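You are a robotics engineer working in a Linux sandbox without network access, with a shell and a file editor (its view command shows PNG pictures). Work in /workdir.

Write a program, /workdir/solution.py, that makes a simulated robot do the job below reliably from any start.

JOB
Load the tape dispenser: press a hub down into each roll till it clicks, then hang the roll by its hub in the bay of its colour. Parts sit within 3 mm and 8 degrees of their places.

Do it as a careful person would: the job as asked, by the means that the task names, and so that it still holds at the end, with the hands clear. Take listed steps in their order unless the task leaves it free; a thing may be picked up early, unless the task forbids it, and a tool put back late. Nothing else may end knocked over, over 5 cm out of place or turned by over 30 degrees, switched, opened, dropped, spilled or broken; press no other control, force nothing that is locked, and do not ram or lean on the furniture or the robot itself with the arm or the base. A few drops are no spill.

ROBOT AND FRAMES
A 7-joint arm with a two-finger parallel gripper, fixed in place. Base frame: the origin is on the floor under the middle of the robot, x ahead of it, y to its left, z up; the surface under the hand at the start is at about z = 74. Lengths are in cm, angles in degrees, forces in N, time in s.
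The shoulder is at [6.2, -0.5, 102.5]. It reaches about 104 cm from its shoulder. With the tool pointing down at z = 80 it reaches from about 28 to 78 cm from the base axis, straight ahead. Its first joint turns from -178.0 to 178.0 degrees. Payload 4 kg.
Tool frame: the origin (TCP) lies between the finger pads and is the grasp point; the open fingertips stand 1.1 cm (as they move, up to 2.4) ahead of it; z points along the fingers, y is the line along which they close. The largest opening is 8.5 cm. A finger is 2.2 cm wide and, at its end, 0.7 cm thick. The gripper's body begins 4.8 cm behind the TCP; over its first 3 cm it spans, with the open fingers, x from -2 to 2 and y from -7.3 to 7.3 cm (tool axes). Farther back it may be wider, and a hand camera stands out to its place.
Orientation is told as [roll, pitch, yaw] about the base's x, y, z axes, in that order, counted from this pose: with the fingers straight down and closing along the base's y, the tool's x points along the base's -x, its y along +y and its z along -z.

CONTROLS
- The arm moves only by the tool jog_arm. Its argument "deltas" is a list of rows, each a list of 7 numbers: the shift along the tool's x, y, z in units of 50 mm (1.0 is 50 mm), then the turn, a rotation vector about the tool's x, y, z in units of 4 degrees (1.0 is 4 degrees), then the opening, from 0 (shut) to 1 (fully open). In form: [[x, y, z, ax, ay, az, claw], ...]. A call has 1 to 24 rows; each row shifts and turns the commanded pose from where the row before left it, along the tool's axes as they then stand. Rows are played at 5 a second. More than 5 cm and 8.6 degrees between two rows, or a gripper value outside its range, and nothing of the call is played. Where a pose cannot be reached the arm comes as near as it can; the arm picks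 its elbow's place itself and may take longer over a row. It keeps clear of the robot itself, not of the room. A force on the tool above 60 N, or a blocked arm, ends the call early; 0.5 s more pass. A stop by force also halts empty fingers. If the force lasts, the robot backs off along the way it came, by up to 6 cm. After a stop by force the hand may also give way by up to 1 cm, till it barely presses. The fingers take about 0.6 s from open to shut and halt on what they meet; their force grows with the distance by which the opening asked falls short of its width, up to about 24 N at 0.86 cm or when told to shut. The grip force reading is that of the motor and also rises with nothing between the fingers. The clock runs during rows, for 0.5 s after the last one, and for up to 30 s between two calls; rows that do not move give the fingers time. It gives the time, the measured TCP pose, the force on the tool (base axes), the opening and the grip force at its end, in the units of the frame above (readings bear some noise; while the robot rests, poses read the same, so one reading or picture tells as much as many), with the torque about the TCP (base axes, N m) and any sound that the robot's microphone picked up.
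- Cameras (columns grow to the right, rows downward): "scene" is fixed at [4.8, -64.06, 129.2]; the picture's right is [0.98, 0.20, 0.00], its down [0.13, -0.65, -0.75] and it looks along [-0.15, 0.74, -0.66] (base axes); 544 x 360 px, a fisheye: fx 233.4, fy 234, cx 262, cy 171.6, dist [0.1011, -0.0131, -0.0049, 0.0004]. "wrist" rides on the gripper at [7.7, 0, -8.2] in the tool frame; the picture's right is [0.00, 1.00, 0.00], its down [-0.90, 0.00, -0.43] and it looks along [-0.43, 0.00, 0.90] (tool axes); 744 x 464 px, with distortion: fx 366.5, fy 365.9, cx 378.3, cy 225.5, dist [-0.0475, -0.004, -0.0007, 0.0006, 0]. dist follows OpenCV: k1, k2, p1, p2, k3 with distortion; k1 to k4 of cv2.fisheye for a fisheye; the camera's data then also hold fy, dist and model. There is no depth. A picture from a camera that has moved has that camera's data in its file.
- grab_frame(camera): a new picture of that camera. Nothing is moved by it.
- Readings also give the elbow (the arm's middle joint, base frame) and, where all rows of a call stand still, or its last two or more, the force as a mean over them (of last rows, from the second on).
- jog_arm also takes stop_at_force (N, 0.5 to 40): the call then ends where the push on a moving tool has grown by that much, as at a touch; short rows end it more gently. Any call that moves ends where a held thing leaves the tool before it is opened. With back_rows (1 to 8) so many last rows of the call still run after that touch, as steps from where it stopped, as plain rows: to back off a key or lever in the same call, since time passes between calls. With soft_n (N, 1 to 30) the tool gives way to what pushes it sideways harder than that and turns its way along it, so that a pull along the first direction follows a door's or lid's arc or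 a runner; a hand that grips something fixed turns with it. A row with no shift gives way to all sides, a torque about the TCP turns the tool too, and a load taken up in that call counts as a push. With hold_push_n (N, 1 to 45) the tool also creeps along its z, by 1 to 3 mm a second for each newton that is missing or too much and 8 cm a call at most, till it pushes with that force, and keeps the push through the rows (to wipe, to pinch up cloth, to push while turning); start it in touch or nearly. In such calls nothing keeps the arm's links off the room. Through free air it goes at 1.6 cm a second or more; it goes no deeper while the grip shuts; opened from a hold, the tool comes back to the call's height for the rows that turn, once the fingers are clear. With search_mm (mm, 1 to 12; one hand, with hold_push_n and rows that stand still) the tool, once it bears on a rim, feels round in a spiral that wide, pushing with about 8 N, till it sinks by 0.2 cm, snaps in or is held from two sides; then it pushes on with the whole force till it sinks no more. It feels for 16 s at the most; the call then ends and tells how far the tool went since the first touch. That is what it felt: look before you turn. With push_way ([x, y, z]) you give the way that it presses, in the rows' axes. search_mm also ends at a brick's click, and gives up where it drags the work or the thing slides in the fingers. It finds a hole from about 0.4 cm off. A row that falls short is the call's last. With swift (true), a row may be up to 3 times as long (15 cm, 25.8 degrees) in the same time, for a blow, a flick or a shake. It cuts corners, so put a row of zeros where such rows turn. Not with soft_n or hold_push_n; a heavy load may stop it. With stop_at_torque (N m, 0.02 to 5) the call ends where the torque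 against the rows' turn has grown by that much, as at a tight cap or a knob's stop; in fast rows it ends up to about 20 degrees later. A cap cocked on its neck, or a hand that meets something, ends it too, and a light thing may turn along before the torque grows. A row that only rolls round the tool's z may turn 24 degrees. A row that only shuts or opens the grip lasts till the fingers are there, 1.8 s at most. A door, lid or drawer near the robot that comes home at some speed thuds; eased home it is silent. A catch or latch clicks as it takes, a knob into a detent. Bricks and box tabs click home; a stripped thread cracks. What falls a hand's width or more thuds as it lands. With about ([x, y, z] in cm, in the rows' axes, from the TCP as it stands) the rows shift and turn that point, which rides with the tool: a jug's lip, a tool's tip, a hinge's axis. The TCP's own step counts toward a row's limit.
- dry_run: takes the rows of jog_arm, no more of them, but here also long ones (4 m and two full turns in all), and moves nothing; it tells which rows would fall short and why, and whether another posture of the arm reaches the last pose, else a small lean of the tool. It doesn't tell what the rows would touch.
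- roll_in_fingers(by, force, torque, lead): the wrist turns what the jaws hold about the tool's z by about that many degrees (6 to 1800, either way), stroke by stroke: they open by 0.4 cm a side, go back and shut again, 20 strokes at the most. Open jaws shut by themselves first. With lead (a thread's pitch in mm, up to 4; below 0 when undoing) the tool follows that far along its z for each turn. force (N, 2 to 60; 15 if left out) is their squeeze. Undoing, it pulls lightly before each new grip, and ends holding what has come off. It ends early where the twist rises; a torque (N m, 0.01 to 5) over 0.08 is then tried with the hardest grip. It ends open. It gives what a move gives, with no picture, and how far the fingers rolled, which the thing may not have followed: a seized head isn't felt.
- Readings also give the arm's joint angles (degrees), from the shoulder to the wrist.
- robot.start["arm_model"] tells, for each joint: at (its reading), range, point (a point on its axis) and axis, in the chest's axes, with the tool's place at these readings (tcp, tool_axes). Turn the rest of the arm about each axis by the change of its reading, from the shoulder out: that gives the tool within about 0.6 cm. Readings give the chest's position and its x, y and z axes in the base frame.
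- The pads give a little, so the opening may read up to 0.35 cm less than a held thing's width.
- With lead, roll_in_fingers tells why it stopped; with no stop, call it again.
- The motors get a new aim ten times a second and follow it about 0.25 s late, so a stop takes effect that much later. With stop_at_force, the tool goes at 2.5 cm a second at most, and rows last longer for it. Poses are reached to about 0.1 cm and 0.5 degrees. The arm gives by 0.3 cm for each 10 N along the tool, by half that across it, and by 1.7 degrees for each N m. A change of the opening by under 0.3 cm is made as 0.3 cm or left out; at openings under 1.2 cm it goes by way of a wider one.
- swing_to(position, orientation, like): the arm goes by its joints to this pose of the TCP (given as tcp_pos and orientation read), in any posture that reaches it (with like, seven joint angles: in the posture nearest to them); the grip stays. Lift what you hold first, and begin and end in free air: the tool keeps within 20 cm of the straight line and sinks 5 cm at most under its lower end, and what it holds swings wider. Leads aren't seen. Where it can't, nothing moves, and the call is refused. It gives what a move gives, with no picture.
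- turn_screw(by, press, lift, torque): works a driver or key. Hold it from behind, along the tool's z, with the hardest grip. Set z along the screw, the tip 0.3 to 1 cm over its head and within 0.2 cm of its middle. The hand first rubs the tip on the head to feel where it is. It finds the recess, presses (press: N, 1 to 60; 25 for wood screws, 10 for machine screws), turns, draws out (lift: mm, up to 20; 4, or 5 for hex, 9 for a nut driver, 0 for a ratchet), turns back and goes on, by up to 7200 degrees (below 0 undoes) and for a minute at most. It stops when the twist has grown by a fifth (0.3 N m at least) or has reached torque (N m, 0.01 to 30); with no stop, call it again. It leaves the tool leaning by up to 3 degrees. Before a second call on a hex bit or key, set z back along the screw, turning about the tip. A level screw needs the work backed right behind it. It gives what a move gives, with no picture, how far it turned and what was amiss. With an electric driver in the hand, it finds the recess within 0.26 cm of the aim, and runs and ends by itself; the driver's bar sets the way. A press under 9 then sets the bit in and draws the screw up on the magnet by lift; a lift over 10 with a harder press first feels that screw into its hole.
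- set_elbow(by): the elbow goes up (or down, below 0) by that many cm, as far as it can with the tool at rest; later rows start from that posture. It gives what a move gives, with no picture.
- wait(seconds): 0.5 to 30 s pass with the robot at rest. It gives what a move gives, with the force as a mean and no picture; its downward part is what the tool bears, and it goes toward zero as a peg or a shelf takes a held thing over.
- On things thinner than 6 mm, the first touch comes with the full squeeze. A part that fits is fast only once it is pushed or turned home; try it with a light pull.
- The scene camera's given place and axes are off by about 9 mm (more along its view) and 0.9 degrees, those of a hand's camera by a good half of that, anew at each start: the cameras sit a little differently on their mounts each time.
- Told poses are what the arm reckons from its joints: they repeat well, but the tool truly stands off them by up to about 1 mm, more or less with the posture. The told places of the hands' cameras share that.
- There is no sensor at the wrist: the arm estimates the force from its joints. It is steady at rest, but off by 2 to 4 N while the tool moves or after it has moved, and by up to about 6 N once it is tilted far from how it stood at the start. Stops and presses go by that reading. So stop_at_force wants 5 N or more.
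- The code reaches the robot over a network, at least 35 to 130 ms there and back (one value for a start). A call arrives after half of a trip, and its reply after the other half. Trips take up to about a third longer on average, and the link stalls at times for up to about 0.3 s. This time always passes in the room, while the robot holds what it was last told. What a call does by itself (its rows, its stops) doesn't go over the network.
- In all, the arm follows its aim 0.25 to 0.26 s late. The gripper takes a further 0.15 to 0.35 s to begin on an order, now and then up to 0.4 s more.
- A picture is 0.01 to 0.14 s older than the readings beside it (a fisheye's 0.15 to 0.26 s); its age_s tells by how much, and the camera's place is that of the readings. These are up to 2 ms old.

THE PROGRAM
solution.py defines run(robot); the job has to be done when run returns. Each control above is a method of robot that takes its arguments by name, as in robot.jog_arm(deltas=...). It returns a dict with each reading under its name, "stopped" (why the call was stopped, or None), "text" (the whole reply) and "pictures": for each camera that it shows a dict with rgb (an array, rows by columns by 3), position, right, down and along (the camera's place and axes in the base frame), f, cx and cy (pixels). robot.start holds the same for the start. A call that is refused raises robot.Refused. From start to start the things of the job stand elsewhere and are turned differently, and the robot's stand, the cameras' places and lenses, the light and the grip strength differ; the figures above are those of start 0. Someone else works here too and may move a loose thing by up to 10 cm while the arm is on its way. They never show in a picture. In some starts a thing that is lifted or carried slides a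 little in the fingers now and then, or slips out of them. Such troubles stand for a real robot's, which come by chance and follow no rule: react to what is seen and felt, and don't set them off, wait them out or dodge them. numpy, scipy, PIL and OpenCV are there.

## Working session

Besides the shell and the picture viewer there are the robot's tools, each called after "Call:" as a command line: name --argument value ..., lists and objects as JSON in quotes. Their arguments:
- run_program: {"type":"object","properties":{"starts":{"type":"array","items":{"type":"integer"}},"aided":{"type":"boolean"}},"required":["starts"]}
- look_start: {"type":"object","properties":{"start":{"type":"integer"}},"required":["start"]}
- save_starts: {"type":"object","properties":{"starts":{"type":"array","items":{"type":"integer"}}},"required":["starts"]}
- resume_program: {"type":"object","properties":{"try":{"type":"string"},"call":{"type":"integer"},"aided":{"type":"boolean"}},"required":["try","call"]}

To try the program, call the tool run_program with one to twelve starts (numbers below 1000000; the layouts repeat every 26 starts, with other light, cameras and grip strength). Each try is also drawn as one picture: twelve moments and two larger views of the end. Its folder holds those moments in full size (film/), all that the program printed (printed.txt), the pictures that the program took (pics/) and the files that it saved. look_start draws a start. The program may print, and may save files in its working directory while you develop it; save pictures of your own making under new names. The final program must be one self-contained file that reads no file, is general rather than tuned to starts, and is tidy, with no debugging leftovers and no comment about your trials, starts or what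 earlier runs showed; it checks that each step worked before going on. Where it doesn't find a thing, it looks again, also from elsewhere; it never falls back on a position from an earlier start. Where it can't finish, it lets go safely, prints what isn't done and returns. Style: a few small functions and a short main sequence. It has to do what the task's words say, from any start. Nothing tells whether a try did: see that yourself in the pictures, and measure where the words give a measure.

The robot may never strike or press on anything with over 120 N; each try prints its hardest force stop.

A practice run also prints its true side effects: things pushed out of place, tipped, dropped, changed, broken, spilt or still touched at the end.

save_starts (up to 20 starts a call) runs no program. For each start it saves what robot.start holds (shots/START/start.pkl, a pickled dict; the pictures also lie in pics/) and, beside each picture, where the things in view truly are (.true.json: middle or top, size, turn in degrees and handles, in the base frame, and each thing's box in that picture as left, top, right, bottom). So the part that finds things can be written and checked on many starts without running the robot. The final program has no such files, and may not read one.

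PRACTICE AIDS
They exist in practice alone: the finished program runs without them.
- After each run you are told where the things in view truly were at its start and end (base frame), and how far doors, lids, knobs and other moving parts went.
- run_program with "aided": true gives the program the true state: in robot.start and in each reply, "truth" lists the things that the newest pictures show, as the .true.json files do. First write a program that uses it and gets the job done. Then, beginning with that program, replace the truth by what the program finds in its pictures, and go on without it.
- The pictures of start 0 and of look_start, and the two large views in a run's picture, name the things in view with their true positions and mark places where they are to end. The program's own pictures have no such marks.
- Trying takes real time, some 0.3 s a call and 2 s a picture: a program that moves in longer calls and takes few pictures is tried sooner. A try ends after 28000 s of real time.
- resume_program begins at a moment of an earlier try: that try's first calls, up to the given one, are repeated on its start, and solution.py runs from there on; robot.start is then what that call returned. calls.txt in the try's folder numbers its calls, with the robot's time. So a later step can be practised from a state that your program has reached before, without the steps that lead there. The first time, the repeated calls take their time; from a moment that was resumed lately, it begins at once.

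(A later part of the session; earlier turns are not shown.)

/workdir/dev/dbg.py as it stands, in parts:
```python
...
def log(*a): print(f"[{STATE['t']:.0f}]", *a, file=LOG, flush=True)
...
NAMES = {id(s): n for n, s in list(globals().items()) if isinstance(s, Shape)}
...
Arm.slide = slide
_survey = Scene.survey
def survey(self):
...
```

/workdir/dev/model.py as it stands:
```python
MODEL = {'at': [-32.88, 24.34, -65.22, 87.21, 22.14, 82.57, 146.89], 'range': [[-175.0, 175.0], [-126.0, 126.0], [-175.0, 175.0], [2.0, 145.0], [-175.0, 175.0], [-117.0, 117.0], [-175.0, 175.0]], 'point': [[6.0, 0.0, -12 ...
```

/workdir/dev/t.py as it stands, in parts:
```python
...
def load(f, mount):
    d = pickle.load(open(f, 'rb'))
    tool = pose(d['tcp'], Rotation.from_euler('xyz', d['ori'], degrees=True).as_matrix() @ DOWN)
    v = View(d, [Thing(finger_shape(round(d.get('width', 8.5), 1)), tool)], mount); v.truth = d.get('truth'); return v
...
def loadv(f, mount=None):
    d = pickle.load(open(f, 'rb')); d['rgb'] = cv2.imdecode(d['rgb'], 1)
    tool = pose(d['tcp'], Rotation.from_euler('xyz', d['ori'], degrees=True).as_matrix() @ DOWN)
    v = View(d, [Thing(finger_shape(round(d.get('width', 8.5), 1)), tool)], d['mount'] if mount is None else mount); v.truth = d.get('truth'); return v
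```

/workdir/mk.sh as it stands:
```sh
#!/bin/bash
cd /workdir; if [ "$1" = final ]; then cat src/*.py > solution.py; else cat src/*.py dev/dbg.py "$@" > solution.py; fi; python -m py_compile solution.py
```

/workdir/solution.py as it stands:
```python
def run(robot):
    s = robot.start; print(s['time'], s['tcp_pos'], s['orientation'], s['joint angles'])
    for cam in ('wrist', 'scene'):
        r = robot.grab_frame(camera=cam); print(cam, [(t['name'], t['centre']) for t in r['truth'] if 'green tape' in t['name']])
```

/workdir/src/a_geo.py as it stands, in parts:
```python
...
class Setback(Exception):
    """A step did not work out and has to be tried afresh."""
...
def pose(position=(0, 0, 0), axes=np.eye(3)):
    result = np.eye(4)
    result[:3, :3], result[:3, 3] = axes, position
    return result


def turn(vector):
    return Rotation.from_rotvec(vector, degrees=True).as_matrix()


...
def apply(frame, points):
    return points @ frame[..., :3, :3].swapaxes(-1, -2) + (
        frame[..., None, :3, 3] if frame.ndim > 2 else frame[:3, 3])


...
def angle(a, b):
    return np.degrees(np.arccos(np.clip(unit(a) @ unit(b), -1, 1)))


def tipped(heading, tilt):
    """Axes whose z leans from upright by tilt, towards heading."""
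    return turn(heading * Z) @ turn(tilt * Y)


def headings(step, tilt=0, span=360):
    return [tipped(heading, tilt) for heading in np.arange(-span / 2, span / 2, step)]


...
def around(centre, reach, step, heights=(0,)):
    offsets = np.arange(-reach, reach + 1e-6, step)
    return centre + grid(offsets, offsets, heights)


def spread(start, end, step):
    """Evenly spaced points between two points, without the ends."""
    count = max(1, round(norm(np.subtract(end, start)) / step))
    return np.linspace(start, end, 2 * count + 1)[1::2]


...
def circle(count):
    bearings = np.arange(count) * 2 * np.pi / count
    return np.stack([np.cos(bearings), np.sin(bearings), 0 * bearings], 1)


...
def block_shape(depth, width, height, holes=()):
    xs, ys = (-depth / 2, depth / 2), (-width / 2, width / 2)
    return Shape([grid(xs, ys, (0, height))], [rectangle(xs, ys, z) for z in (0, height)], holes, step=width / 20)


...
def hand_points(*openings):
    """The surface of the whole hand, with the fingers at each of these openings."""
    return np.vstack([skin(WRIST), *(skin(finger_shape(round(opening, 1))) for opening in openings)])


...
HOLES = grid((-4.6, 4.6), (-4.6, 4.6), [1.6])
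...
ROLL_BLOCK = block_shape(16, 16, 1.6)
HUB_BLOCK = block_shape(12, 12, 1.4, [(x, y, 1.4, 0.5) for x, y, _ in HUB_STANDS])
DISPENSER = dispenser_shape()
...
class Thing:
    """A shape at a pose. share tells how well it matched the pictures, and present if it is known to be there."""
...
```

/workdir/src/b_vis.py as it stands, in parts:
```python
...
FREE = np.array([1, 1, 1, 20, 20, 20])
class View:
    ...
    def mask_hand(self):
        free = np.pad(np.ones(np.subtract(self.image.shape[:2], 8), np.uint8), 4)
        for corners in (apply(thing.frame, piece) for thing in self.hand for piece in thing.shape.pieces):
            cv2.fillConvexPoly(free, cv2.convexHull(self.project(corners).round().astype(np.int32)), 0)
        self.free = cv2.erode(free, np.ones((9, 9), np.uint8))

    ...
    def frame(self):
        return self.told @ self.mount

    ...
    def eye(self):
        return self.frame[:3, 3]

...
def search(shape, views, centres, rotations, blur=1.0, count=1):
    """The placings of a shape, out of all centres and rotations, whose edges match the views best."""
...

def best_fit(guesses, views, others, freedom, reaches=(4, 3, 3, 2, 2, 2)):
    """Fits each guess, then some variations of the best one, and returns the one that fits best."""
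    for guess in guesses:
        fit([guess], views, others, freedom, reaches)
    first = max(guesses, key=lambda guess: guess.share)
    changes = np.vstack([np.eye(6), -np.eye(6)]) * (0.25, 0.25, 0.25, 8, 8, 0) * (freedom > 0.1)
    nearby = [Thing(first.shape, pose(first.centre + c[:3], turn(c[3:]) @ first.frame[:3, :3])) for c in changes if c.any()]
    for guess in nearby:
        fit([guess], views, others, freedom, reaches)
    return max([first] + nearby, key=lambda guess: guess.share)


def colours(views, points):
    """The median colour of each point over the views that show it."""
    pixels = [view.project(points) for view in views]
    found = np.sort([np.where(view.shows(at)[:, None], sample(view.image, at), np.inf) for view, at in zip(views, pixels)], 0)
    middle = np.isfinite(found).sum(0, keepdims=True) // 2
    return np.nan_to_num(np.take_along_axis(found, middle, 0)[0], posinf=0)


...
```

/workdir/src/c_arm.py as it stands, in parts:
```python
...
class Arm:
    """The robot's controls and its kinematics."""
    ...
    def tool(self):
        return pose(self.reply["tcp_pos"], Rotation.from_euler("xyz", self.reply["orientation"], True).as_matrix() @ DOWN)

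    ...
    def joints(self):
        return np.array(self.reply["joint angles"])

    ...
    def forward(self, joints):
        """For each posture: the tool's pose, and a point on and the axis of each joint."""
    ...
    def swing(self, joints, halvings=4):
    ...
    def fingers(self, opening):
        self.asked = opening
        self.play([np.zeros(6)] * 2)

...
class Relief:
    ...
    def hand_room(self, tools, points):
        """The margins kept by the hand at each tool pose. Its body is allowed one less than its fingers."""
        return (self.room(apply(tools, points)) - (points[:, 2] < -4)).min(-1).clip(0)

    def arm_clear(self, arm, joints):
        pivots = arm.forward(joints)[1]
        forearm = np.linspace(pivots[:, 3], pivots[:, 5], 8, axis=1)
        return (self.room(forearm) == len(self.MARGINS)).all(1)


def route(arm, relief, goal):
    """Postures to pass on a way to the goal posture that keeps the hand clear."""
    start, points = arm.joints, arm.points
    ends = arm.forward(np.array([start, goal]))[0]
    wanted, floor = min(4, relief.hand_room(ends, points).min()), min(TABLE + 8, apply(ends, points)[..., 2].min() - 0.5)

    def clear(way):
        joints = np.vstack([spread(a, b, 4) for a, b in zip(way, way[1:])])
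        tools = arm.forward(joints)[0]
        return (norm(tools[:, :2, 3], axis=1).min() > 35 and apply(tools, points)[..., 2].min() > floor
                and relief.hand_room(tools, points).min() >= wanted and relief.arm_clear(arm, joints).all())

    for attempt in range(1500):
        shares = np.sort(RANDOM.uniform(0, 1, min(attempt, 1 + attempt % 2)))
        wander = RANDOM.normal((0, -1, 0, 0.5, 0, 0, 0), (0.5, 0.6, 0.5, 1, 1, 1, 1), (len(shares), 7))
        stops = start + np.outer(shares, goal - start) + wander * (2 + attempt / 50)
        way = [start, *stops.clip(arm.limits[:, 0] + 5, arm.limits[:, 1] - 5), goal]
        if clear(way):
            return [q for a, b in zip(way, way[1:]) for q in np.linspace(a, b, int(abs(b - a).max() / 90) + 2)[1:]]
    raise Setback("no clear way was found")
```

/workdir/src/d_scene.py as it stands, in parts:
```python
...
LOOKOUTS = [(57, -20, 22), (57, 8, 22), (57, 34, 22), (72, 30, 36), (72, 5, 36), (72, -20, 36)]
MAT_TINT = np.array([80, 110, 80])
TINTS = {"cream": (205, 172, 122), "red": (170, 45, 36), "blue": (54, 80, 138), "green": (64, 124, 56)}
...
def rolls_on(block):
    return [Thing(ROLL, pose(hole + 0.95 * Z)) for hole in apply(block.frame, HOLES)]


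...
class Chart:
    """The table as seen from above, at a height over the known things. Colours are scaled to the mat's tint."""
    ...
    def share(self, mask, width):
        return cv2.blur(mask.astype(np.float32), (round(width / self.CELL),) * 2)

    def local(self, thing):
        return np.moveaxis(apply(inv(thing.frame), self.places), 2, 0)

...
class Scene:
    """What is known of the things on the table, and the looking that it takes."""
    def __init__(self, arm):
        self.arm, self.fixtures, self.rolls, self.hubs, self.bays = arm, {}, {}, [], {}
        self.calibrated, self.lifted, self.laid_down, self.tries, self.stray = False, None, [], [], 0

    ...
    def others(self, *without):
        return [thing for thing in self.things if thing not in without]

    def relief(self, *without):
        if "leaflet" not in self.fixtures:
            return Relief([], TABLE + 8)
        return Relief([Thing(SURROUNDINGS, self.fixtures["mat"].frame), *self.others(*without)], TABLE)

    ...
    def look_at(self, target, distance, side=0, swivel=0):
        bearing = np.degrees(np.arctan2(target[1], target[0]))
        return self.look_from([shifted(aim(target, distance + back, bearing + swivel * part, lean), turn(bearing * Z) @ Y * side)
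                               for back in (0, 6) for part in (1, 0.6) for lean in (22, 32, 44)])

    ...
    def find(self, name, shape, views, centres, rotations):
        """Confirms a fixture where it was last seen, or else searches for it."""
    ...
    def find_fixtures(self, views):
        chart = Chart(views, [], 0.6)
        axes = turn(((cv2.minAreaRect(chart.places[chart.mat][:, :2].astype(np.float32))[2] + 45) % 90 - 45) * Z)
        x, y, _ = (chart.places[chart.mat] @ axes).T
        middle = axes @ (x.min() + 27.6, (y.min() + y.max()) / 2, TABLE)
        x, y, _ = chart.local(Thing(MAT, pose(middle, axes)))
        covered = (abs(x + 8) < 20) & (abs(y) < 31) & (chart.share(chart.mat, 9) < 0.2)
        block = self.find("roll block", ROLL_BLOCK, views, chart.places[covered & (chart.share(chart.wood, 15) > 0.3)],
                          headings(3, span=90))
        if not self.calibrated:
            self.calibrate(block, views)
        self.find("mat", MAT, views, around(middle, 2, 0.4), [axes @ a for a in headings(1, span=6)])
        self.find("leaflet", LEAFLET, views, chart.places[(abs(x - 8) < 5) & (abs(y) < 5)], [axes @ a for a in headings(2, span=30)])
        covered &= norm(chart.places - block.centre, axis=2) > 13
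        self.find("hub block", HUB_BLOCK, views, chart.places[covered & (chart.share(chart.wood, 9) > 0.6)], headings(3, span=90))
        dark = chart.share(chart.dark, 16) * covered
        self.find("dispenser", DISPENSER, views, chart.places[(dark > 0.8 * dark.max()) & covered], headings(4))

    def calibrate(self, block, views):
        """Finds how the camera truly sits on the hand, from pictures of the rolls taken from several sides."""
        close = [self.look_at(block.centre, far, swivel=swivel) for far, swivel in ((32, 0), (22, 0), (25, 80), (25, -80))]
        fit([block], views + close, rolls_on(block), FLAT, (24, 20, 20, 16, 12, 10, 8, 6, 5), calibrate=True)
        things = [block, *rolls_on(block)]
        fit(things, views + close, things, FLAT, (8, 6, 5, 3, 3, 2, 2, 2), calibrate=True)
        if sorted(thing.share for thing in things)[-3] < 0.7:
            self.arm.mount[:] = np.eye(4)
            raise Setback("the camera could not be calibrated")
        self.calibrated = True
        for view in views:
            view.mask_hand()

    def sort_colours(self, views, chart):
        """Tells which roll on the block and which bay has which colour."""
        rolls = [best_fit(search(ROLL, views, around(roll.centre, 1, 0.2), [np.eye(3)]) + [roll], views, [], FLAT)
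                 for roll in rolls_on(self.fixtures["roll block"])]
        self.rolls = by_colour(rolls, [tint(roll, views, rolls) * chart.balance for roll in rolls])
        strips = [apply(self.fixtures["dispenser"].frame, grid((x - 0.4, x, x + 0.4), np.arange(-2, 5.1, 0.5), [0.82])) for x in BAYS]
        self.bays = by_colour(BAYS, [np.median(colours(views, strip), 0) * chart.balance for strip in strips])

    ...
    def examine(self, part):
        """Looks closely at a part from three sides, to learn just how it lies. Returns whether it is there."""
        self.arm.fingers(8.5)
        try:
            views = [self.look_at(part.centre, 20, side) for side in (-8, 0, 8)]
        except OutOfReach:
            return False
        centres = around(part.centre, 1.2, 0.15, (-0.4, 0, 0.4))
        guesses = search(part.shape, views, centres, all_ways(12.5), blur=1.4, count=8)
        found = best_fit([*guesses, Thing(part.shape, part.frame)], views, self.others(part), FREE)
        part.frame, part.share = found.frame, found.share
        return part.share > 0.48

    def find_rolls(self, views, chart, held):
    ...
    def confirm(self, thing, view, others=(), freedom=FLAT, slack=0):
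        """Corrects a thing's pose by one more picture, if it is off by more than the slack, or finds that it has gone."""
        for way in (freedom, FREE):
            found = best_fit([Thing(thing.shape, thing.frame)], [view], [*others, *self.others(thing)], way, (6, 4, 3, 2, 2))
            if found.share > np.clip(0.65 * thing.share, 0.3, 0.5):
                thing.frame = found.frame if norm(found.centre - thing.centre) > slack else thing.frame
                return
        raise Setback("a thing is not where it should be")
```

```bash
cd /workdir; ./mk.sh; cat > dev/k1.py <<'E'
exec(open('dev/t.py').read()); exec(open('dev/model.py').read())
class R: start = {'arm_model': MODEL, 'gripper_width': 4.3, 'chest position': [0.01, 0, 102.47], 'chest axes': np.eye(3).tolist(), 'tcp_pos': [0,0,0], 'orientation': [0,0,0]}
arm = Arm(R)
a, b = np.array([10,32,-20,113,47,22,-57.]), np.array([16.9,45.5,-2.6,74,13.8,65.7,16.2])
T = arm.forward(np.linspace(a, b, 11))[0]; P = apply(T, hand_points(4.3))
for t, p in zip(T, P):
    d = np.maximum(norm(p[:, :2] - (57.7, 21.1), axis=1) - 2.8, 0); e = np.hypot(d, np.maximum(p[:, 2] - 78.1, 0))
    print(t[:3, 3].round(1), 'lowest', p[:, 2].min().round(1), 'gap', e.min().round(2))
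E
python dev/k1.py; python - <<'E'
import pickle
for i in range(44,51):
    d=pickle.load(open(f'/workdir/runs/019_start148/v{i:03}.pk','rb')); print(i,[t['centre'] for t in d['truth'] if t['name']=='green tape roll'])
E
```

```text
[53.2 18.4 84.7] lowest 82.3 gap 4.74
[54.9 16.9 84.7] lowest 82.0 gap 4.11
[56.3 15.5 84.7] lowest 81.9 gap 3.98
[57.4 14.3 84.7] lowest 81.8 gap 4.28
[58.3 13.2 84.8] lowest 81.9 gap 4.88
[58.9 12.4 84.9] lowest 82.0 gap 5.42
[59.4 11.8 85.1] lowest 82.1 gap 5.92
[59.7 11.5 85.3] lowest 82.4 gap 6.31
[59.9 11.4 85.5] lowest 82.7 gap 6.56
[60.  11.5 85.8] lowest 83.0 gap 6.71
[60.  11.9 86.2] lowest 83.5 gap 6.81
44 [[57.7, 21.1, 77.1]]
45 [[57.7, 21.1, 77.1]]
46 [[57.7, 21.1, 77.1]]
47 [[57.7, 21.1, 77.1]]
48 [[57.7, 21.1, 77.1]]
49 [[57.7, 21.1, 77.1]]
50 [[60.4, 22.3, 77.1]]
```

```bash
cd /workdir; cat > solution.py <<'E'
def run(robot):
    def show(tag, s):
        r = robot.grab_frame(camera='scene'); print(tag, s['time'], s['tcp_pos'], [t['centre'] for t in r['truth'] if 'green tape' in t['name']])
    show('start', robot.start)
    show('waited', robot.wait(seconds=4))
    show('up', robot.jog_arm(deltas=[[0, 0, -0.4, 0, 0, 0, 0.5]] * 3))
    show('swung', robot.swing_to(position=[60.02, 11.91, 92], orientation=[8.3, -8.1, -139.3], like=[16.9, 40, -2.6, 74.0, 13.8, 65.7, 16.2]))
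    show('down', robot.swing_to(position=[60.02, 11.91, 86.25], orientation=[8.3, -8.1, -139.3], like=[16.9, 45.5, -2.6, 74.0, 13.8, 65.7, 16.2]))
E
```

```text
(no output)
```

Call:
resume_program --try "019_start148" --call 196 --aided true

```text
start 148: the program ran to its end; ended at 486 s after 9 calls; force stops 0; side effects: none; picture: runs/021_start148/film.png
truly, at the start (base frame, cm): tape dispenser middle [65.4, 2.2, 77.1], turned 61.0 degrees; cream tape roll middle [67.0, 30.2, 77.1], turned -91.0 degrees; red tape roll middle [57.8, 30.3, 77.1], turned -91.0 degrees; blue tape roll middle [66.9, 21.0, 77.1], turned -91.0 degrees; green tape roll middle [57.7, 21.1, 77.1], turned -91.0 degrees; tape hub middle [53.8, -19.8, 75.9], turned 176.0 degrees; tape hub middle [59.7, -26.3, 76.2], turned -55.0 degrees; tape hub middle [70.4, -15.6, 75.9], turned 121.0 degrees; tape hub middle [69.7, -22.3, 76.2], turned -20.0 degrees; hub block middle [61.8, -18.9, 75.3], turned -91.0 degrees; green craft board middle [70.0, 3.0, 74.3], turned -91.0 degrees
truly, at the end (base frame, cm): tape dispenser middle [65.4, 2.2, 77.1], turned 61.0 degrees; red tape roll middle [57.7, 30.3, 77.1], turned -91.0 degrees; blue tape roll middle [66.8, 20.9, 77.1], turned -91.0 degrees; green tape roll middle [57.7, 21.1, 77.1], turned -91.0 degrees; tape hub middle [59.6, -26.3, 76.2], turned -71.0 degrees; tape hub middle [57.0, 12.3, 75.9], turned 176.0 degrees; roll block middle [62.3, 25.6, 75.4], turned -91.0 degrees; green craft board middle [70.0, 3.0, 74.3], turned -91.0 degrees; dispenser leaflet middle [87.6, 2.8, 87.9], turned -91.0 degrees; hub block middle [61.8, -18.9, 75.3], turned -91.0 degrees; yellow t-shirt middle [70.3, 53.0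, 77.5], its own corners (two of the hem, then the upper outer ends) [[62.2, 53.5, 74.2], [69.8, 55.3, 74.1], [71.9, 43.2, 74.1], [64.2, 60.3, 74.3]], the middle of its top edge [79.4, 47.8, 74.2], 17% lying open
start 473.9 [52.83, 19.45, 85.13] [[57.7, 21.1, 77.1]]
waited 478.6 [52.83, 19.45, 85.14] [[57.7, 21.1, 77.1]]
up 479.9 [50.61, 18.94, 90.74] [[57.7, 21.1, 77.1]]
swung 484.4 [60.01, 11.93, 92.0] [[57.7, 21.1, 77.1]]
down 485.6 [59.99, 11.87, 86.23] [[57.7, 21.1, 77.1]]
```

```bash
cd /workdir; cat src/*.py dev/model.py > solution.py; cat >> solution.py <<'E'
def run(robot):
    st = dict(robot.start); print('arm_model' in st); st.setdefault('arm_model', MODEL)
    class R:
        start = st; Refused = robot.Refused
        def __getattr__(self, n): return getattr(robot, n)
    arm = Arm(R()); print(arm.joints, arm.forward(arm.joints[None])[0][0, :3, 3], arm.tool[:3, 3])
    def show(tag, s):
        r = robot.grab_frame(camera='scene'); print(tag, s['time'], s['tcp_pos'], s['joint angles'], [t['centre'] for t in r['truth'] if 'green tape' in t['name']])
    for q in np.linspace(arm.joints, [16.9,45.5,-2.6,74,13.8,65.7,16.2], 7)[1:]:
        arm.swing(q); show('', arm.reply)
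E
```

```text
(no output)
```

Call:
resume_program --try "019_start148" --call 196 --aided true

```text
start 148: the program ran to its end; ended at 483 s after 12 calls; force stops 0; side effects: none; picture: runs/022_start148/film.png
truly, at the start (base frame, cm): tape dispenser middle [65.4, 2.2, 77.1], turned 61.0 degrees; cream tape roll middle [67.0, 30.2, 77.1], turned -91.0 degrees; red tape roll middle [57.8, 30.3, 77.1], turned -91.0 degrees; blue tape roll middle [66.9, 21.0, 77.1], turned -91.0 degrees; green tape roll middle [57.7, 21.1, 77.1], turned -91.0 degrees; tape hub middle [53.8, -19.8, 75.9], turned 176.0 degrees; tape hub middle [59.7, -26.3, 76.2], turned -55.0 degrees; tape hub middle [70.4, -15.6, 75.9], turned 121.0 degrees; tape hub middle [69.7, -22.3, 76.2], turned -20.0 degrees; hub block middle [61.8, -18.9, 75.3], turned -91.0 degrees; green craft board middle [70.0, 3.0, 74.3], turned -91.0 degrees
truly, at the end (base frame, cm): tape dispenser middle [65.4, 2.2, 77.1], turned 61.0 degrees; red tape roll middle [57.7, 30.3, 77.1], turned -91.0 degrees; blue tape roll middle [66.8, 20.9, 77.1], turned -91.0 degrees; green tape roll middle [60.4, 22.3, 77.1], turned -90.0 degrees; tape hub middle [59.6, -26.3, 76.2], turned -71.0 degrees; tape hub middle [57.0, 12.3, 75.9], turned 176.0 degrees; roll block middle [62.3, 25.6, 75.4], turned -91.0 degrees; green craft board middle [70.0, 3.0, 74.3], turned -91.0 degrees; dispenser leaflet middle [87.6, 2.8, 87.9], turned -91.0 degrees; hub block middle [61.8, -18.9, 75.3], turned -91.0 degrees; yellow t-shirt middle [70.3, 53.0, 77.5], its own corners (two of the hem, then the upper outer ends) [[62.2, 53.5, 74.2], [69.8, 55.3, 74.1], [71.9, 43.2, 74.1], [64.2, 60.3,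 74.3]], the middle of its top edge [79.4, 47.8, 74.2], 17% lying open
True
[ 10.6  31.4 -20.5 113.4  47.3  21.5 -56.5] [52.83430468 19.46841098 85.19168686] [52.83 19.45 85.13]
 475.5 [55.65, 16.95, 85.11] [12.6, 33.5, -16.3, 106.8, 40.4, 28.6, -43.4] [[60.4, 22.3, 77.1]]
 477.0 [57.58, 14.62, 85.06] [13.0, 36.0, -14.0, 100.2, 35.2, 36.2, -31.7] [[60.4, 22.3, 77.1]]
 478.4 [58.79, 12.96, 85.18] [14.3, 38.3, -10.8, 93.8, 30.1, 43.4, -20.1] [[60.4, 22.3, 77.1]]
 479.9 [59.56, 11.98, 85.38] [14.9, 40.6, -8.5, 87.4, 25.0, 50.6, -8.2] [[60.4, 22.3, 77.1]]
 481.4 [59.87, 11.59, 85.7] [15.9, 43.1, -5.3, 80.7, 19.0, 58.1, 4.3] [[60.4, 22.3, 77.1]]
 482.9 [59.93, 11.85, 86.2] [17.0, 45.5, -2.2, 74.1, 13.4, 65.6, 16.4] [[60.4, 22.3, 77.1]]
```

```bash
cd /workdir; ./mk.sh; cat > dev/c1.py <<'E'
exec(open('dev/t.py').read())
np.set_printoptions(legacy='1.25', precision=2)
def first_guess(views):
    chart = Chart(views, [], 0.6)
    axes = turn(((cv2.minAreaRect(chart.places[chart.mat][:, :2].astype(np.float32))[2] + 45) % 90 - 45) * Z)
    x, y, _ = (chart.places[chart.mat] @ axes).T
    middle = axes @ (x.min() + 27.6, (y.min() + y.max()) / 2, TABLE)
    x, y, _ = chart.local(Thing(MAT, pose(middle, axes)))
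    covered = (abs(x + 8) < 20) & (abs(y) < 31) & (chart.share(chart.mat, 9) < 0.2)
    return chart, chart.places[covered & (chart.share(chart.wood, 15) > 0.3)]
if __name__ == '__main__':
  for d in sorted(glob.glob('runs/01[479]_start*')):
    vs = [loadv(f'{d}/v{i:03}.pk', np.eye(4)) for i in range(6)]
    last = pickle.load(open(sorted(glob.glob(d + '/v*.pk'))[-1], 'rb'))['mount']
    true = np.mean([np.mean([t['centre'] for v in vs for t in v.truth if t['name'] == k + ' tape roll'], 0) for k in TINTS], 0)
    chart, centres = first_guess(vs)
    g = search(ROLL_BLOCK, vs, centres, headings(3, span=90), blur=2, count=5); e0 = [round(norm((t.centre - true)[:2]), 1) for t in g]
    b = best_fit(g, vs, [], FLAT, (8, 5, 3, 2))
    print(d[5:], 'mount', last[:3, 3], Rotation.from_matrix(last[:3, :3]).as_rotvec(degrees=True), e0, f'{norm((b.centre - true)[:2]):.1f} s{b.share:.2f}')
E
python dev/c1.py
```

```text
014_start130 mount [0.44 0.51 0.54] [-0.09 -0.19  0.1 ] [0.7, 1.7, 45.1, 0.9, 7.3] 0.8 s0.63
014_start131 mount [0.17 0.32 0.44] [-0.16  0.32 -0.7 ] [0.6, 1.7, 42.4, 6.9, 0.9] 0.9 s0.39
014_start132 mount [0.27 0.47 1.63] [-0.08  0.28  0.26] [1.4, 45.1, 4.3, 0.6, 1.6] 1.1 s0.49
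014_start133 mount [-0.32 -0.44  0.1 ] [-0.46 -0.07 -0.33] [0.7, 0.7, 43.0, 43.0, 3.0] 0.4 s0.76
014_start134 mount [-0.07 -0.37 -0.31] [0.4  0.37 0.23] [0.9, 0.3, 1.5, 2.1, 5.9] 0.7 s0.66
014_start135 mount [ 0.39  0.6  -0.28] [ 0.1  -0.61 -0.16] [0.4, 1.4, 1.3, 6.8, 1.6] 1.3 s0.48
014_start136 mount [-0.42 -0.2  -0.47] [ 0.1  -0.43  0.08] [0.7, 1.9, 0.6, 46.7, 46.8] 1.0 s0.52
014_start137 mount [ 0.4   0.32 -1.13] [-0.1  -0.21  0.25] [0.8, 0.8, 45.5, 0.9, 1.9] 0.7 s0.51
017_start130 mount [0.43 0.44 0.54] [-0.21 -0.2   0.1 ] [0.7, 1.7, 45.5, 0.9, 7.3] 0.8 s0.62
017_start131 mount [0.18 0.32 0.44] [-0.16  0.3  -0.71] [0.6, 1.7, 42.4, 6.9, 0.9] 0.9 s0.38
017_start133 mount [-0.33 -0.44  0.09] [-0.47 -0.05 -0.32] [0.7, 0.7, 43.0, 43.0, 1.6] 0.4 s0.77
017_start135 mount [ 0.38  0.63 -0.29] [ 0.17 -0.59 -0.19] [0.4, 1.4, 1.3, 6.8, 1.6] 1.3 s0.49
017_start137 mount [ 0.4   0.33 -1.12] [-0.08 -0.22  0.25] [0.8, 0.8, 45.1, 0.9, 1.9] 0.6 s0.50
017_start138 mount [ 0.18 -0.72  0.56] [-0.    0.01 -0.26] [0.6, 1.4, 46.7, 0.6, 45.5] 0.7 s0.66
017_start139 mount [-0.06 -0.13 -0.15] [ 0.55 -0.2   0.29] [0.5, 2.2, 0.7, 42.7, 42.7] 0.6 s0.66
017_start140 mount [-0.11  0.36  0.45] [0.69 0.25 0.04] [0.3, 1.3, 46.6, 0.9, 6.1] 0.3 s0.46
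019_start141 mount [ 0.32 -0.07  1.45] [-0.02  0.25 -0.1 ] [1.2, 2.4, 45.3, 0.5, 45.4] 1.4 s0.57
019_start142 mount [ 0.14 -0.49  1.08] [ 0.14 -0.24 -0.29] [0.9, 0.7, 2.0, 6.4, 4.8] 0.9 s0.37
019_start143 mount [ 0.19 -0.29 -0.11] [0.2  0.14 0.24] [0.6, 0.7, 1.7, 1.5, 5.9] 0.5 s0.72
019_start144 mount [-0.01  0.17  0.83] [0.11 0.02 0.42] [0.6, 1.4, 1.3, 0.7, 5.7] 6.0 s0.28
019_start145 mount [ 0.12 -0.04 -0.22] [-0.13 -0.19 -0.05] [0.2, 1.2, 1.4, 1.6, 6.6] 0.2 s0.71
019_start146 mount [ 0.05 -0.47  0.53] [0.28 0.46 0.  ] [1.2, 2.2, 6.9, 1.0, 5.7] 1.3 s0.45
019_start147 mount [-0.08 -0.3  -1.47] [-0.79  0.31  0.07] [0.5, 0.7, 45.5, 6.6, 1.4] 0.4 s0.50
019_start148 mount [-0.13  0.28 -0.07] [-0.51  0.2  -0.77] [0.9, 2.1, 0.4, 1.4, 6.9] 0.6 s0.49
019_start149 mount [ 0.09 -0.39 -0.21] [ 0.11 -0.19 -0.27] [0.5, 46.5, 0.7, 46.2, 1.7] 0.4 s0.63
019_start150 mount [-0.01 -0.38  0.5 ] [-0.12 -0.31  0.34] [0.6, 0.7, 6.1, 1.7, 1.1] 0.4 s0.63
019_start151 mount [-0.14 -0.18 -0.78] [-0.28  0.08 -0.25] [0.4, 0.8, 45.6, 46.0, 6.4] 0.4 s0.53
019_start152 mount [0.66 0.11 1.2 ] [ 0.02 -0.33 -0.06] [1.2, 0.2, 45.2, 1.8, 1.6] 0.3 s0.46
```

```bash
cd /workdir; python - <<'E'
def sub(f, a, b, n=1):
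    s = open(f).read(); assert s.count(a) >= 1, (f, a); s = s.replace(a, b) if n == 0 else s.replace(a, b, n); open(f, 'w').write(s)
D='src/d_scene.py'
sub(D, '''        block = self.find("roll block", ROLL_BLOCK, views, chart.places[covered & (chart.share(chart.wood, 15) > 0.3)],
                          headings(3, span=90))
        if not self.calibrated:
            self.calibrate(block, views)
''', '''        wooden = chart.places[covered & (chart.share(chart.wood, 15) > 0.3)]
        if "roll block" not in self.fixtures:
            self.calibrate(views, search(LADEN_BLOCK, views, wooden, headings(3, span=90), blur=3))
        block = self.find("roll block", ROLL_BLOCK, views, wooden, headings(3, span=90))
''')
s = open(D).read()
a, b = s.index('    def calibrate('), s.index('    def sort_colours(')
s = s[:a] + '''    def calibrate(self, views, guesses):
        """Finds how the camera truly sits on the hand, from pictures of the rolls taken from several sides."""
        for block in (Thing(ROLL_BLOCK, guess.frame) for guess in guesses):
            close = [self.look_at(block.centre, far, swivel=by) for far, by in ((32, 0), (22, 0), (25, 80), (25, -80))]
            for start in [np.zeros(3), *(0.7 * circle(6)), 1.5 * Z, -1.5 * Z]:
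                self.arm.mount[:], block.frame = pose(start), guesses[0].frame
                fit([block], views + close, rolls_on(block), FLAT, (24, 20, 20, 16, 12, 10, 8, 6, 5), calibrate=True)
                things = [block, *rolls_on(block)]
                fit(things, views + close, things, FLAT, (8, 6, 5, 3, 3, 2, 2, 2), calibrate=True)
                if np.median([thing.share for thing in things]) > 0.7:
                    self.fixtures["roll block"] = block
                    for view in views:
                        view.mask_hand()
                    return
        self.arm.mount[:] = np.eye(4)
        raise Setback("the camera could not be calibrated")

''' + s[b:]
open(D, 'w').write(s)
sub(D, 'self.calibrated, self.lifted, self.laid_down, self.tries, self.stray = False, None, [], [], 0', 'self.lifted, self.laid_down, self.tries, self.stray = None, [], [], 0')
sub('src/a_geo.py', 'HUB_BLOCK = ', 'LADEN_BLOCK = block_shape(16, 16, 1.6, [(x, y, 3.5, radius) for x, y, _ in HOLES for radius in (1.42, 2.8)])\nHUB_BLOCK = ')
E
cat > dev/c2.py <<'E'
exec(open('dev/c1.py').read().split("if __name__")[0])
rng = np.random.default_rng(int(sys.argv[1])); class_ = type('A', (), {})
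_fit = fit; N = [0]
def fit(*a, **k): N[0] += 1; return _fit(*a, **k)
for d in sorted(glob.glob('runs/01[79]_start*'))[int(sys.argv[1])::2]:
    if '144' in d: idx = list(range(12, 22))
    else: idx = list(range(10))
    last = pickle.load(open(sorted(glob.glob(d + '/v*.pk'))[-1], 'rb'))['mount']; out = []
    for rep in range(4):
        err = pose(rng.normal(0, 1, 3) * (0.35, 0.35, 0.9) * 1.8, turn(rng.normal(0, 0.35 * 1.8, 3)))
        arm = class_(); arm.mount = np.eye(4); sc = Scene(arm)
        vs = [loadv(f'{d}/v{i:03}.pk', arm.mount) for i in idx]
        for v in vs: v.told = v.told @ last @ inv(err)
        true = np.mean([np.mean([t['centre'] for v in vs for t in v.truth if t['name'] == k + ' tape roll'], 0) for k in TINTS], 0)
        it = iter(vs[6:]); sc.look_at = lambda *a, **k: next(it)
        chart, centres = first_guess(vs[:6]); N[0] = 0
        g = search(LADEN_BLOCK, vs[:6], centres, headings(3, span=90), blur=3); e0 = norm((g[0].centre - true)[:2])
        try: sc.calibrate(vs[:6], g); r = f'{norm((inv(err) @ arm.mount)[:3, 3]):.2f}'
        except Setback: r = 'FAIL'
        out.append(f'{err[:3, 3].round(1)} g{e0:.1f} n{N[0] // 2} {r}')
    print(d[-3:], ' | '.join(out), flush=True)
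E
(python dev/c2.py 0 > /tmp/a.txt & python dev/c2.py 1 > /tmp/b.txt; wait); cat /tmp/a.txt /tmp/b.txt
```

```text
130 [ 0.1 -0.1  1. ] g0.3 n1 0.01 | [ 0.8  0.6 -1.1] g0.9 n1 0.00 | [-1.5 -0.1 -2. ] g2.0 n9 FAIL | [ 0.3  0.7 -0.2] g0.4 n1 0.01
133 [ 0.6  0.1 -1.2] g0.5 n1 0.00 | [-0.6 -0.1 -0.3] g0.7 n1 0.00 | [-0.4 -0.1  1.3] g1.3 n1 0.00 | [0.8 0.5 0.4] g1.5 n2 0.00
137 [1.1 0.8 0.6] g1.9 n9 FAIL | [-0.8  0.2  0.7] g1.1 n1 0.00 | [-0.3 -0.7  2.8] g1.1 n1 0.00 | [1.  0.8 1. ] g2.2 n9 FAIL
139 [ 0.6 -0.4  3. ] g1.0 n1 0.01 | [0.  1.3 0.3] g1.5 n1 0.01 | [-0.8  0.4  0.9] g1.1 n1 0.01 | [-0.2  1.  -0.7] g1.1 n1 0.01
141 [ 0.1 -0.4 -2.2] g0.4 n1 0.00 | [-0.1 -0.7  1.4] g0.4 n1 0.00 | [-1.4  0.2 -0.9] g1.7 n5 0.00 | [ 0.4 -0.5  2.3] g1.7 n9 FAIL
143 [0.5 0.5 0.1] g1.1 n1 0.01 | [-0.9  0.2 -0.9] g1.5 n4 0.01 | [ 0.2  0.8 -0. ] g1.1 n1 0.01 | [-1.5  0.8  0.6] g1.5 n4 0.00
145 [ 0.2 -0.2 -3.1] g1.0 n1 0.01 | [-0.2  0.1 -1.4] g0.7 n1 0.01 | [ 0.2 -0.1 -1.9] g1.0 n1 0.01 | [-0.3 -0.1  2.9] g0.8 n1 0.01
147 [1.  0.6 1.7] g2.6 n9 FAIL | [ 0.4 -0.1 -2.4] g0.7 n1 0.01 | [-0.1 -0.7  1. ] g0.7 n1 0.01 | [-0.3  0.9  0.6] g1.7 n4 0.01
149 [ 0.7 -0.  -0.5] g0.5 n1 0.01 | [-0.3  0.4 -1.1] g1.5 n1 0.01 | [ 0.5 -0.3  0.3] g0.3 n1 0.01 | [ 0.1  1.5 -1.3] g1.1 n1 0.01
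151 [-0.  -0.4 -1.4] g1.7 n1 0.01 | [-0.4  0.4 -0.8] g0.4 n1 0.01 | [-0.3 -0.6 -1.1] g0.5 n1 0.01 | [-0.8 -0.7 -2.9] g2.1 n9 FAIL
131 [0.2 0.5 0.5] g1.2 n1 0.00 | [-0.3  0.4  0.6] g0.1 n1 0.00 | [-0.5 -0.1 -0.8] g0.5 n1 0.00 | [-0.5 -0.2  0. ] g0.3 n1 0.00
135 [-1.7 -1.2 -0.3] g2.2 n9 FAIL | [ 1.3 -0.7 -0.6] g2.2 n9 FAIL | [-0.3 -1.   0.3] g1.3 n1 0.00 | [-0.  -0.6 -0.2] g0.5 n1 0.00
138 [0.4 0.6 0.5] g1.3 n1 0.01 | [ 0.6 -0.7  1.5] g0.8 n1 0.01 | [ 0.   0.2 -1.6] g1.0 n1 0.00 | [ 0.1  0.5 -2.7] g0.9 n2 0.00
140 [-0.5  0.5  0.4] g0.9 n1 0.01 | [-0.1 -0.3  1.3] g0.7 n1 0.01 | [ 0.6  0.4 -1. ] g0.2 n1 0.01 | [ 0.6  0.2 -0.2] g1.1 n1 0.01
142 [-0.1  0.  -2.3] g1.1 n1 0.01 | [-0.1  0.4  2. ] g0.3 n1 0.01 | [ 1.1 -0.1 -1.1] g1.0 n1 0.01 | [ 0.   0.  -1.2] g0.8 n1 0.01
144 [ 1. -1. -4.] g1.9 n9 FAIL | [-0.8  0.4 -1.4] g1.1 n1 0.01 | [-0.3  0.2 -0.3] g1.0 n1 0.01 | [ 0.  -0.7 -1.8] g1.4 n5 0.01
146 [ 0.3 -0.3 -0.4] g0.7 n1 0.01 | [ 0.5 -0.4 -1.7] g0.1 n1 0.01 | [-0.7  0.1 -3.5] g0.8 n9 0.01 | [-0.4  0.1  1.1] g1.0 n1 0.01
148 [-0.4 -0.1 -0.1] g0.5 n1 0.00 | [-1.1  0.5 -0.9] g1.2 n1 0.00 | [ 0.3  0.1 -1.5] g0.8 n1 0.00 | [-0.5  0.1 -2.5] g0.1 n1 0.00
150 [ 0.6 -1.7  0.1] g1.3 n1 0.01 | [ 0.3 -0.7  3. ] g1.8 n9 FAIL | [-0.4 -0.  -2.1] g1.2 n1 0.01 | [ 0.3 -0.4 -0.4] g0.2 n1 0.01
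152 [-0.3 -0.1 -0.5] g0.4 n1 0.00 | [-0.2 -0.1 -1.1] g0.8 n1 0.00 | [-0.7 -0.5  0.6] g1.0 n1 0.00 | [ 0.3  0.2 -2.3] g0.4 n1 0.00
```

```bash
cd /workdir; python - <<'E'
def sub(f, a, b, n=1):
    s = open(f).read(); assert s.count(a) >= 1, (f, a); s = s.replace(a, b) if n == 0 else s.replace(a, b, n); open(f, 'w').write(s)
D='src/d_scene.py'
sub(D, 'self.calibrate(views, search(LADEN_BLOCK, views, wooden, headings(3, span=90), blur=3))', 'self.calibrate(views, wooden)')
s = open(D).read()
a, b = s.index('    def calibrate('), s.index('    def sort_colours(')
s = s[:a] + '''    def calibrate(self, views, places):
        """Finds how the camera truly sits on the hand, from pictures of the rolls taken from several sides."""
        close = []
        for offset in [*(reach * way for reach in (1, 2) for way in (*0.8 * circle(6), 1.5 * Z, -1.5 * Z)), np.zeros(3)][::-1]:
            self.arm.mount[:] = pose(offset)
            for guess in search(LADEN_BLOCK, views, places, headings(3, span=90), blur=3):
                close = close or [self.look_at(guess.centre, far, swivel=by) for far, by in CLOSE_LOOKS]
                block = Thing(ROLL_BLOCK, guess.frame)
                fit([block], views + close, rolls_on(block), FLAT, (24, 20, 20, 16, 12, 10, 8, 6, 5), calibrate=True)
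                things = [block, *rolls_on(block)]
                fit(things, views + close, things, FLAT, (8, 6, 5, 3, 3, 2, 2, 2), calibrate=True)
                if np.median([thing.share for thing in things]) > 0.7:
                    self.fixtures["roll block"] = block
                    for view in views:
                        view.mask_hand()
                    return
        self.arm.mount[:] = np.eye(4)
        raise Setback("the camera could not be calibrated")

''' + s[b:]
s = s.replace('[*(reach * way for reach in (1, 2) for way in (*0.8 * circle(6), 1.5 * Z, -1.5 * Z)), np.zeros(3)][::-1]', 'MOUNT_OFFSETS')
s = s.replace('MAT_TINT = ', 'CLOSE_LOOKS = [(32, 0), (22, 0), (25, 80), (25, -80)]\nMOUNT_OFFSETS = np.vstack([np.zeros(3), 0.8 * circle(6), 2 * Z, -2 * Z, 1.5 * circle(8)])\nMAT_TINT = ', 1)
open(D, 'w').write(s)
sub('dev/c2.py', 'sc.calibrate(vs[:6], g)', 'sc.calibrate(vs[:6], centres)')
E
(python dev/c2.py 0 > /tmp/a.txt & python dev/c2.py 1 > /tmp/b.txt; wait); cat /tmp/a.txt /tmp/b.txt | tr '|' '\n' | grep -v " n1 0.0"
```

```text
 [-1.5 -0.1 -2. ] g2.0 n5 0.00 
 [0.8 0.5 0.4] g1.5 n2 0.00
137 [1.1 0.8 0.6] g1.9 n3 0.00 
 [1.  0.8 1. ] g2.2 n3 0.00
 [-1.4  0.2 -0.9] g1.7 n4 0.00 
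 [ 0.4 -0.5  2.3] g1.7 n8 0.00
 [-0.9  0.2 -0.9] g1.5 n4 0.01 
 [-1.5  0.8  0.6] g1.5 n4 0.01
147 [1.  0.6 1.7] g2.6 n2 0.00 
 [-0.3  0.9  0.6] g1.7 n3 0.00
 [-0.8 -0.7 -2.9] g2.1 n5 0.01
135 [-1.7 -1.2 -0.3] g2.2 n6 0.00 
 [ 1.3 -0.7 -0.6] g2.2 n17 0.00 
 [ 0.1  0.5 -2.7] g0.9 n3 0.00
144 [ 1. -1. -4.] g1.9 n10 0.06 
 [ 0.  -0.7 -1.8] g1.4 n5 0.01
 [-0.7  0.1 -3.5] g0.8 n9 0.01 
 [ 0.3 -0.7  3. ] g1.8 n7 0.01 
```

```bash
cd /workdir; cat > dev/x3.py <<'E'
exec(open('dev/t.py').read())
import re
np.set_printoptions(legacy='1.25', precision=2)
def cases(pattern):
    for d in sorted(glob.glob(pattern)):
        L = [l for l in open(d + '/log.txt') if ' look ' in l or ' fit ' in l or '> ' in l]
        for i in range(3, len(L)):
            m = re.search(r'fit HUB view (\d+) share ([\d.]+) \[([^]]*)\]', L[i])
            if m and all(' look ' in l for l in L[i - 3:i]):
                n = int(m[1]); c = np.array(m[3].split(), float)
                vs = [loadv(f'{d}/v{j:03}.pk') for j in (n - 2, n - 1, n)]
                h = min([t for t in vs[1].truth if t['name'] == 'tape hub'], key=lambda t: norm(c - t['centre']), default=None)
                if h and norm(c - h['centre']) < 1.5: yield d[-3:], n, float(m[2]), vs, h
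if __name__ == '__main__':
    rng = np.random.default_rng(0); out = []
    for k, (d, n, old, vs, h) in enumerate(cases('runs/01[79]_start*')):
        if k % 2 != int(sys.argv[1]): continue
        arm = type('A', (), {})(); arm.fingers = lambda w: 0; sc = Scene(arm); it = iter(vs); sc.look_at = lambda *a: next(it)
        hub = Thing(HUB, pose(h['centre'] + rng.uniform(-.5, .5, 3), tipped(rng.uniform(0, 360), 81))); t0 = time.time(); sc.examine(hub)
        out.append((hub.share, norm(hub.centre - h['centre']), abs(angle(hub.axis, Z) - h['tilt']), old, time.time() - t0))
        if out[-1][0] < 0.68 or out[-1][1] > 0.3 or out[-1][2] > 3: print(d, n, np.round(out[-1], 2))
    print(len(out), np.mean(out, 0), np.min(out, 0))
E
(python dev/x3.py 0 > /tmp/a.txt & python dev/x3.py 1 > /tmp/b.txt; wait); cat /tmp/a.txt /tmp/b.txt
```

```text
137 40 [0.68 0.13 0.36 0.68 4.22]
144 24 [0.67 0.2  0.42 0.68 3.47]
53 [0.8  0.14 0.23 0.8  4.08] [0.67 0.03 0.   0.51 3.32]
141 15 [ 0.52  0.17 18.2   0.87  4.04]
143 18 [0.62 0.08 2.26 0.83 3.95]
144 27 [0.57 0.39 0.44 0.57 3.44]
144 51 [0.66 0.05 0.12 0.65 3.9 ]
53 [0.8  0.15 0.65 0.81 4.09] [0.52 0.03 0.   0.57 3.4 ]
```

```bash
cd /workdir; python - <<'E'
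def sub(f, a, b, n=1):
    s = open(f).read(); assert s.count(a) >= 1, (f, a); s = s.replace(a, b) if n == 0 else s.replace(a, b, n); open(f, 'w').write(s)
B, D = 'src/b_vis.py', 'src/d_scene.py'
s = open(B).read()
a, b = s.index('def best_fit('), s.index('def colours(')
s = s[:a] + '''def best_fit(guesses, views, others, freedom, reaches=(6, 4, 3, 3, 2, 2)):
    """Fits each guess, then variations of the best one for as long as that helps, and returns the best fit."""
    changes = np.vstack([np.eye(6), -np.eye(6)]) * (0.25, 0.25, 0.25, 8, 8, 0) * (freedom > 0.1)
    best, before = guesses[0], -1
    while best.share > before + 0.04:
        before = best.share if before >= 0 else 0
        for guess in guesses:
            fit([guess], views, others, freedom, reaches)
        best = max([best, *guesses], key=lambda guess: guess.share)
        guesses = [Thing(best.shape, pose(best.centre + c[:3], turn(c[3:]) @ best.frame[:3, :3])) for c in changes if c.any()]
    return best


''' + s[b:]
s = s.replace('''    best, before = guesses[0], -1
    while best.share > before + 0.04:
        before = best.share if before >= 0 else 0
        for guess in guesses:
            fit([guess], views, others, freedom, reaches)
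        best = max([best, *guesses], key=lambda guess: guess.share)
        guesses =''', '''    fitted = []
    while True:
        before = max((guess.share for guess in fitted), default=-1)
        for guess in guesses:
            fit([guess], views, others, freedom, reaches)
        fitted += guesses
        best = max(fitted, key=lambda guess: guess.share)
        if best.share < before + 0.04:
            return best
        guesses =''').replace('''if c.any()]
    return best
''', '''if c.any()]
''')
open(B, 'w').write(s)
sub(D, '''        found = best_fit([*guesses, Thing(part.shape, part.frame)], views, self.others(part), FREE)
''', '''        found = best_fit([*guesses, Thing(part.shape, part.frame)], views, self.others(part), FREE)
        flipped = best_fit([Thing(part.shape, found.frame @ OVER)], views, self.others(part), FREE)
        found = flipped if flipped.share > found.share else found
''')
sub(D, '''        for way in (freedom, FREE):
            found = best_fit([Thing(thing.shape, thing.frame)], [view], [*others, *self.others(thing)], way, (6, 4, 3, 2, 2))
''', '''        nearby = search(thing.shape, [view], around(thing.centre, 1, 0.1), [thing.frame[:3, :3]], blur=2)
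        for way in (freedom, FREE):
            guesses = [Thing(thing.shape, guess.frame) for guess in (thing, *nearby)]
            found = best_fit(guesses, [view], [*others, *self.others(thing)], way)
''')
sub('dev/x3.py', 'default_rng(0)', 'default_rng(int(sys.argv[2]))')
E
sed -n '/^def best_fit/,/^def colours/p' src/b_vis.py; for r in 0 1; do (python dev/x3.py 0 $r > /tmp/a.txt & python dev/x3.py 1 $r > /tmp/b.txt; wait); cat /tmp/a.txt /tmp/b.txt; done
```

```text
def best_fit(guesses, views, others, freedom, reaches=(6, 4, 3, 3, 2, 2)):
    """Fits each guess, then variations of the best one for as long as that helps, and returns the best fit."""
    changes = np.vstack([np.eye(6), -np.eye(6)]) * (0.25, 0.25, 0.25, 8, 8, 0) * (freedom > 0.1)
    fitted = []
    while True:
        before = max((guess.share for guess in fitted), default=-1)
        for guess in guesses:
            fit([guess], views, others, freedom, reaches)
        fitted += guesses
        best = max(fitted, key=lambda guess: guess.share)
        if best.share < before + 0.04:
            return best
        guesses = [Thing(best.shape, pose(best.centre + c[:3], turn(c[3:]) @ best.frame[:3, :3])) for c in changes if c.any()]


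def colours(views, points):
137 40 [0.68 0.13 0.32 0.68 4.1 ]
53 [0.81 0.14 0.24 0.8  4.4 ] [0.68 0.03 0.   0.51 3.39]
144 27 [0.62 0.09 0.19 0.57 4.22]
144 51 [0.66 0.05 0.09 0.65 4.79]
53 [0.82 0.15 0.26 0.81 4.43] [0.62 0.03 0.   0.57 3.66]
53 [0.81 0.14 0.24 0.8  4.44] [0.68 0.03 0.   0.51 3.47]
144 27 [0.58 0.07 3.   0.57 4.89]
144 51 [0.66 0.05 0.09 0.65 4.37]
53 [0.82 0.15 0.32 0.81 4.44] [0.58 0.03 0.01 0.57 3.5 ]
```

```bash
cd /workdir; python - <<'E'
def sub(f, a, b, n=1):
    s = open(f).read(); assert s.count(a) >= 1, (f, a); s = s.replace(a, b) if n == 0 else s.replace(a, b, n); open(f, 'w').write(s)
C = 'src/c_arm.py'
s = open(C).read()
s = s[:s.index('def route(')] + '''def route(arm, relief, goal):
    """Postures to pass on a way to the goal posture that keeps the hand clear, and what it holds over the table."""
    start, points = arm.joints, arm.points
    ends = arm.forward(np.array([start, goal]))[0]
    wanted = min(4, relief.hand_room(ends, points).min())
    floor = min(TABLE + 8, apply(ends, points)[..., 2].min() - 0.5)

    def clear(way, leeway):
        joints = np.vstack([spread(a, b, 4) for a, b in zip(way, way[1:])])
        tools = arm.forward(joints)[0]
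        strays = max(ends[:, 0, 3].min() - tools[:, 0, 3].min(), tools[:, 2, 3].max() - ends[:, 2, 3].max() - 5)
        return (norm(tools[:, :2, 3], axis=1).min() > 35 and (strays < leeway or not arm.held)
                and apply(tools, points)[..., 2].min() > floor
                and relief.hand_room(tools, points).min() >= wanted and relief.arm_clear(arm, joints).all())

    for attempt in range(2000):
        shares = np.sort(RANDOM.uniform(0, 1, min(attempt, 1 + attempt % 2)))
        wander = RANDOM.normal((0, -1, 0, 0.5, 0, 0, 0), (0.5, 0.6, 0.5, 1, 1, 1, 1), (len(shares), 7))
        stops = start + np.outer(shares, goal - start) + wander * (2 + attempt / 50)
        way = [start, *stops.clip(arm.limits[:, 0] + 5, arm.limits[:, 1] - 5), goal]
        if clear(way, 3 + attempt / 50):
            return [q for a, b in zip(way, way[1:]) for q in np.linspace(a, b, int(abs(b - a).max() / 90) + 2)[1:]]
    raise Setback("no clear way was found")
'''
open(C, 'w').write(s)
sub('dev/dbg.py', '_survey = Scene.survey', '''_route = route
def route(arm, relief, goal):
    t0 = time.process_time(); way = _route(arm, relief, goal)
    if arm.held:
        w = [arm.joints] + way; T = arm.forward(np.vstack([np.linspace(a, b, 12) for a, b in zip(w, w[1:])]))[0][:, :3, 3]
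        log('carry', T[0].round(), T[-1].round(), 'min', T.min(0).round(), 'max', T.max(0).round(), len(way), f'{time.process_time() - t0:.1f}s')
    return way
_survey = Scene.survey''')
E
cat > dev/drop.py <<'E'

DROP = dict(left={id(HUB): 2, id(LOADED_ROLL): 1, id(ROLL): 1}, rng=None, scene=None)
_sinit = Scene.__init__
def sinit(self, arm):
    _sinit(self, arm); DROP['scene'] = self; DROP['rng'] = np.random.default_rng(int(arm.robot.start['pictures']['wrist']['rgb'].sum()) + 1)
Scene.__init__ = sinit
_travel = Arm.travel
def travel(self, joints, relief):
    rng = DROP['rng']
    if self.held and DROP['left'][id(self.held.shape)] and rng.random() < 0.6:
        DROP['left'][id(self.held.shape)] -= 1
        w = [self.joints] + route(self, relief, joints)
        Q = np.vstack([np.linspace(a, b, 12) for a, b in zip(w, w[1:])]); T = self.forward(Q)[0][:, :3, 3]
        d = DROP['scene'].fixtures['dispenser'].centre + rng.normal(0, 3, 3)
        i = norm((T - d)[:, :2], axis=1).argmin() if rng.random() < 0.6 else rng.integers(len(Q))
        for q in [*w[1:i // 12 + 1], Q[i]]: self.swing(q)
        print('DROP', NAMES[id(self.held.shape)], T[i].round()); log('DROP', NAMES[id(self.held.shape)], T[i].round())
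        self.held = None; self.fingers(min(self.opening + 1.5, 8.5)); raise Setback('injected')
    _travel(self, joints, relief)
Arm.travel = travel
E
./mk.sh dev/drop.py
```

```text
(no output)
```

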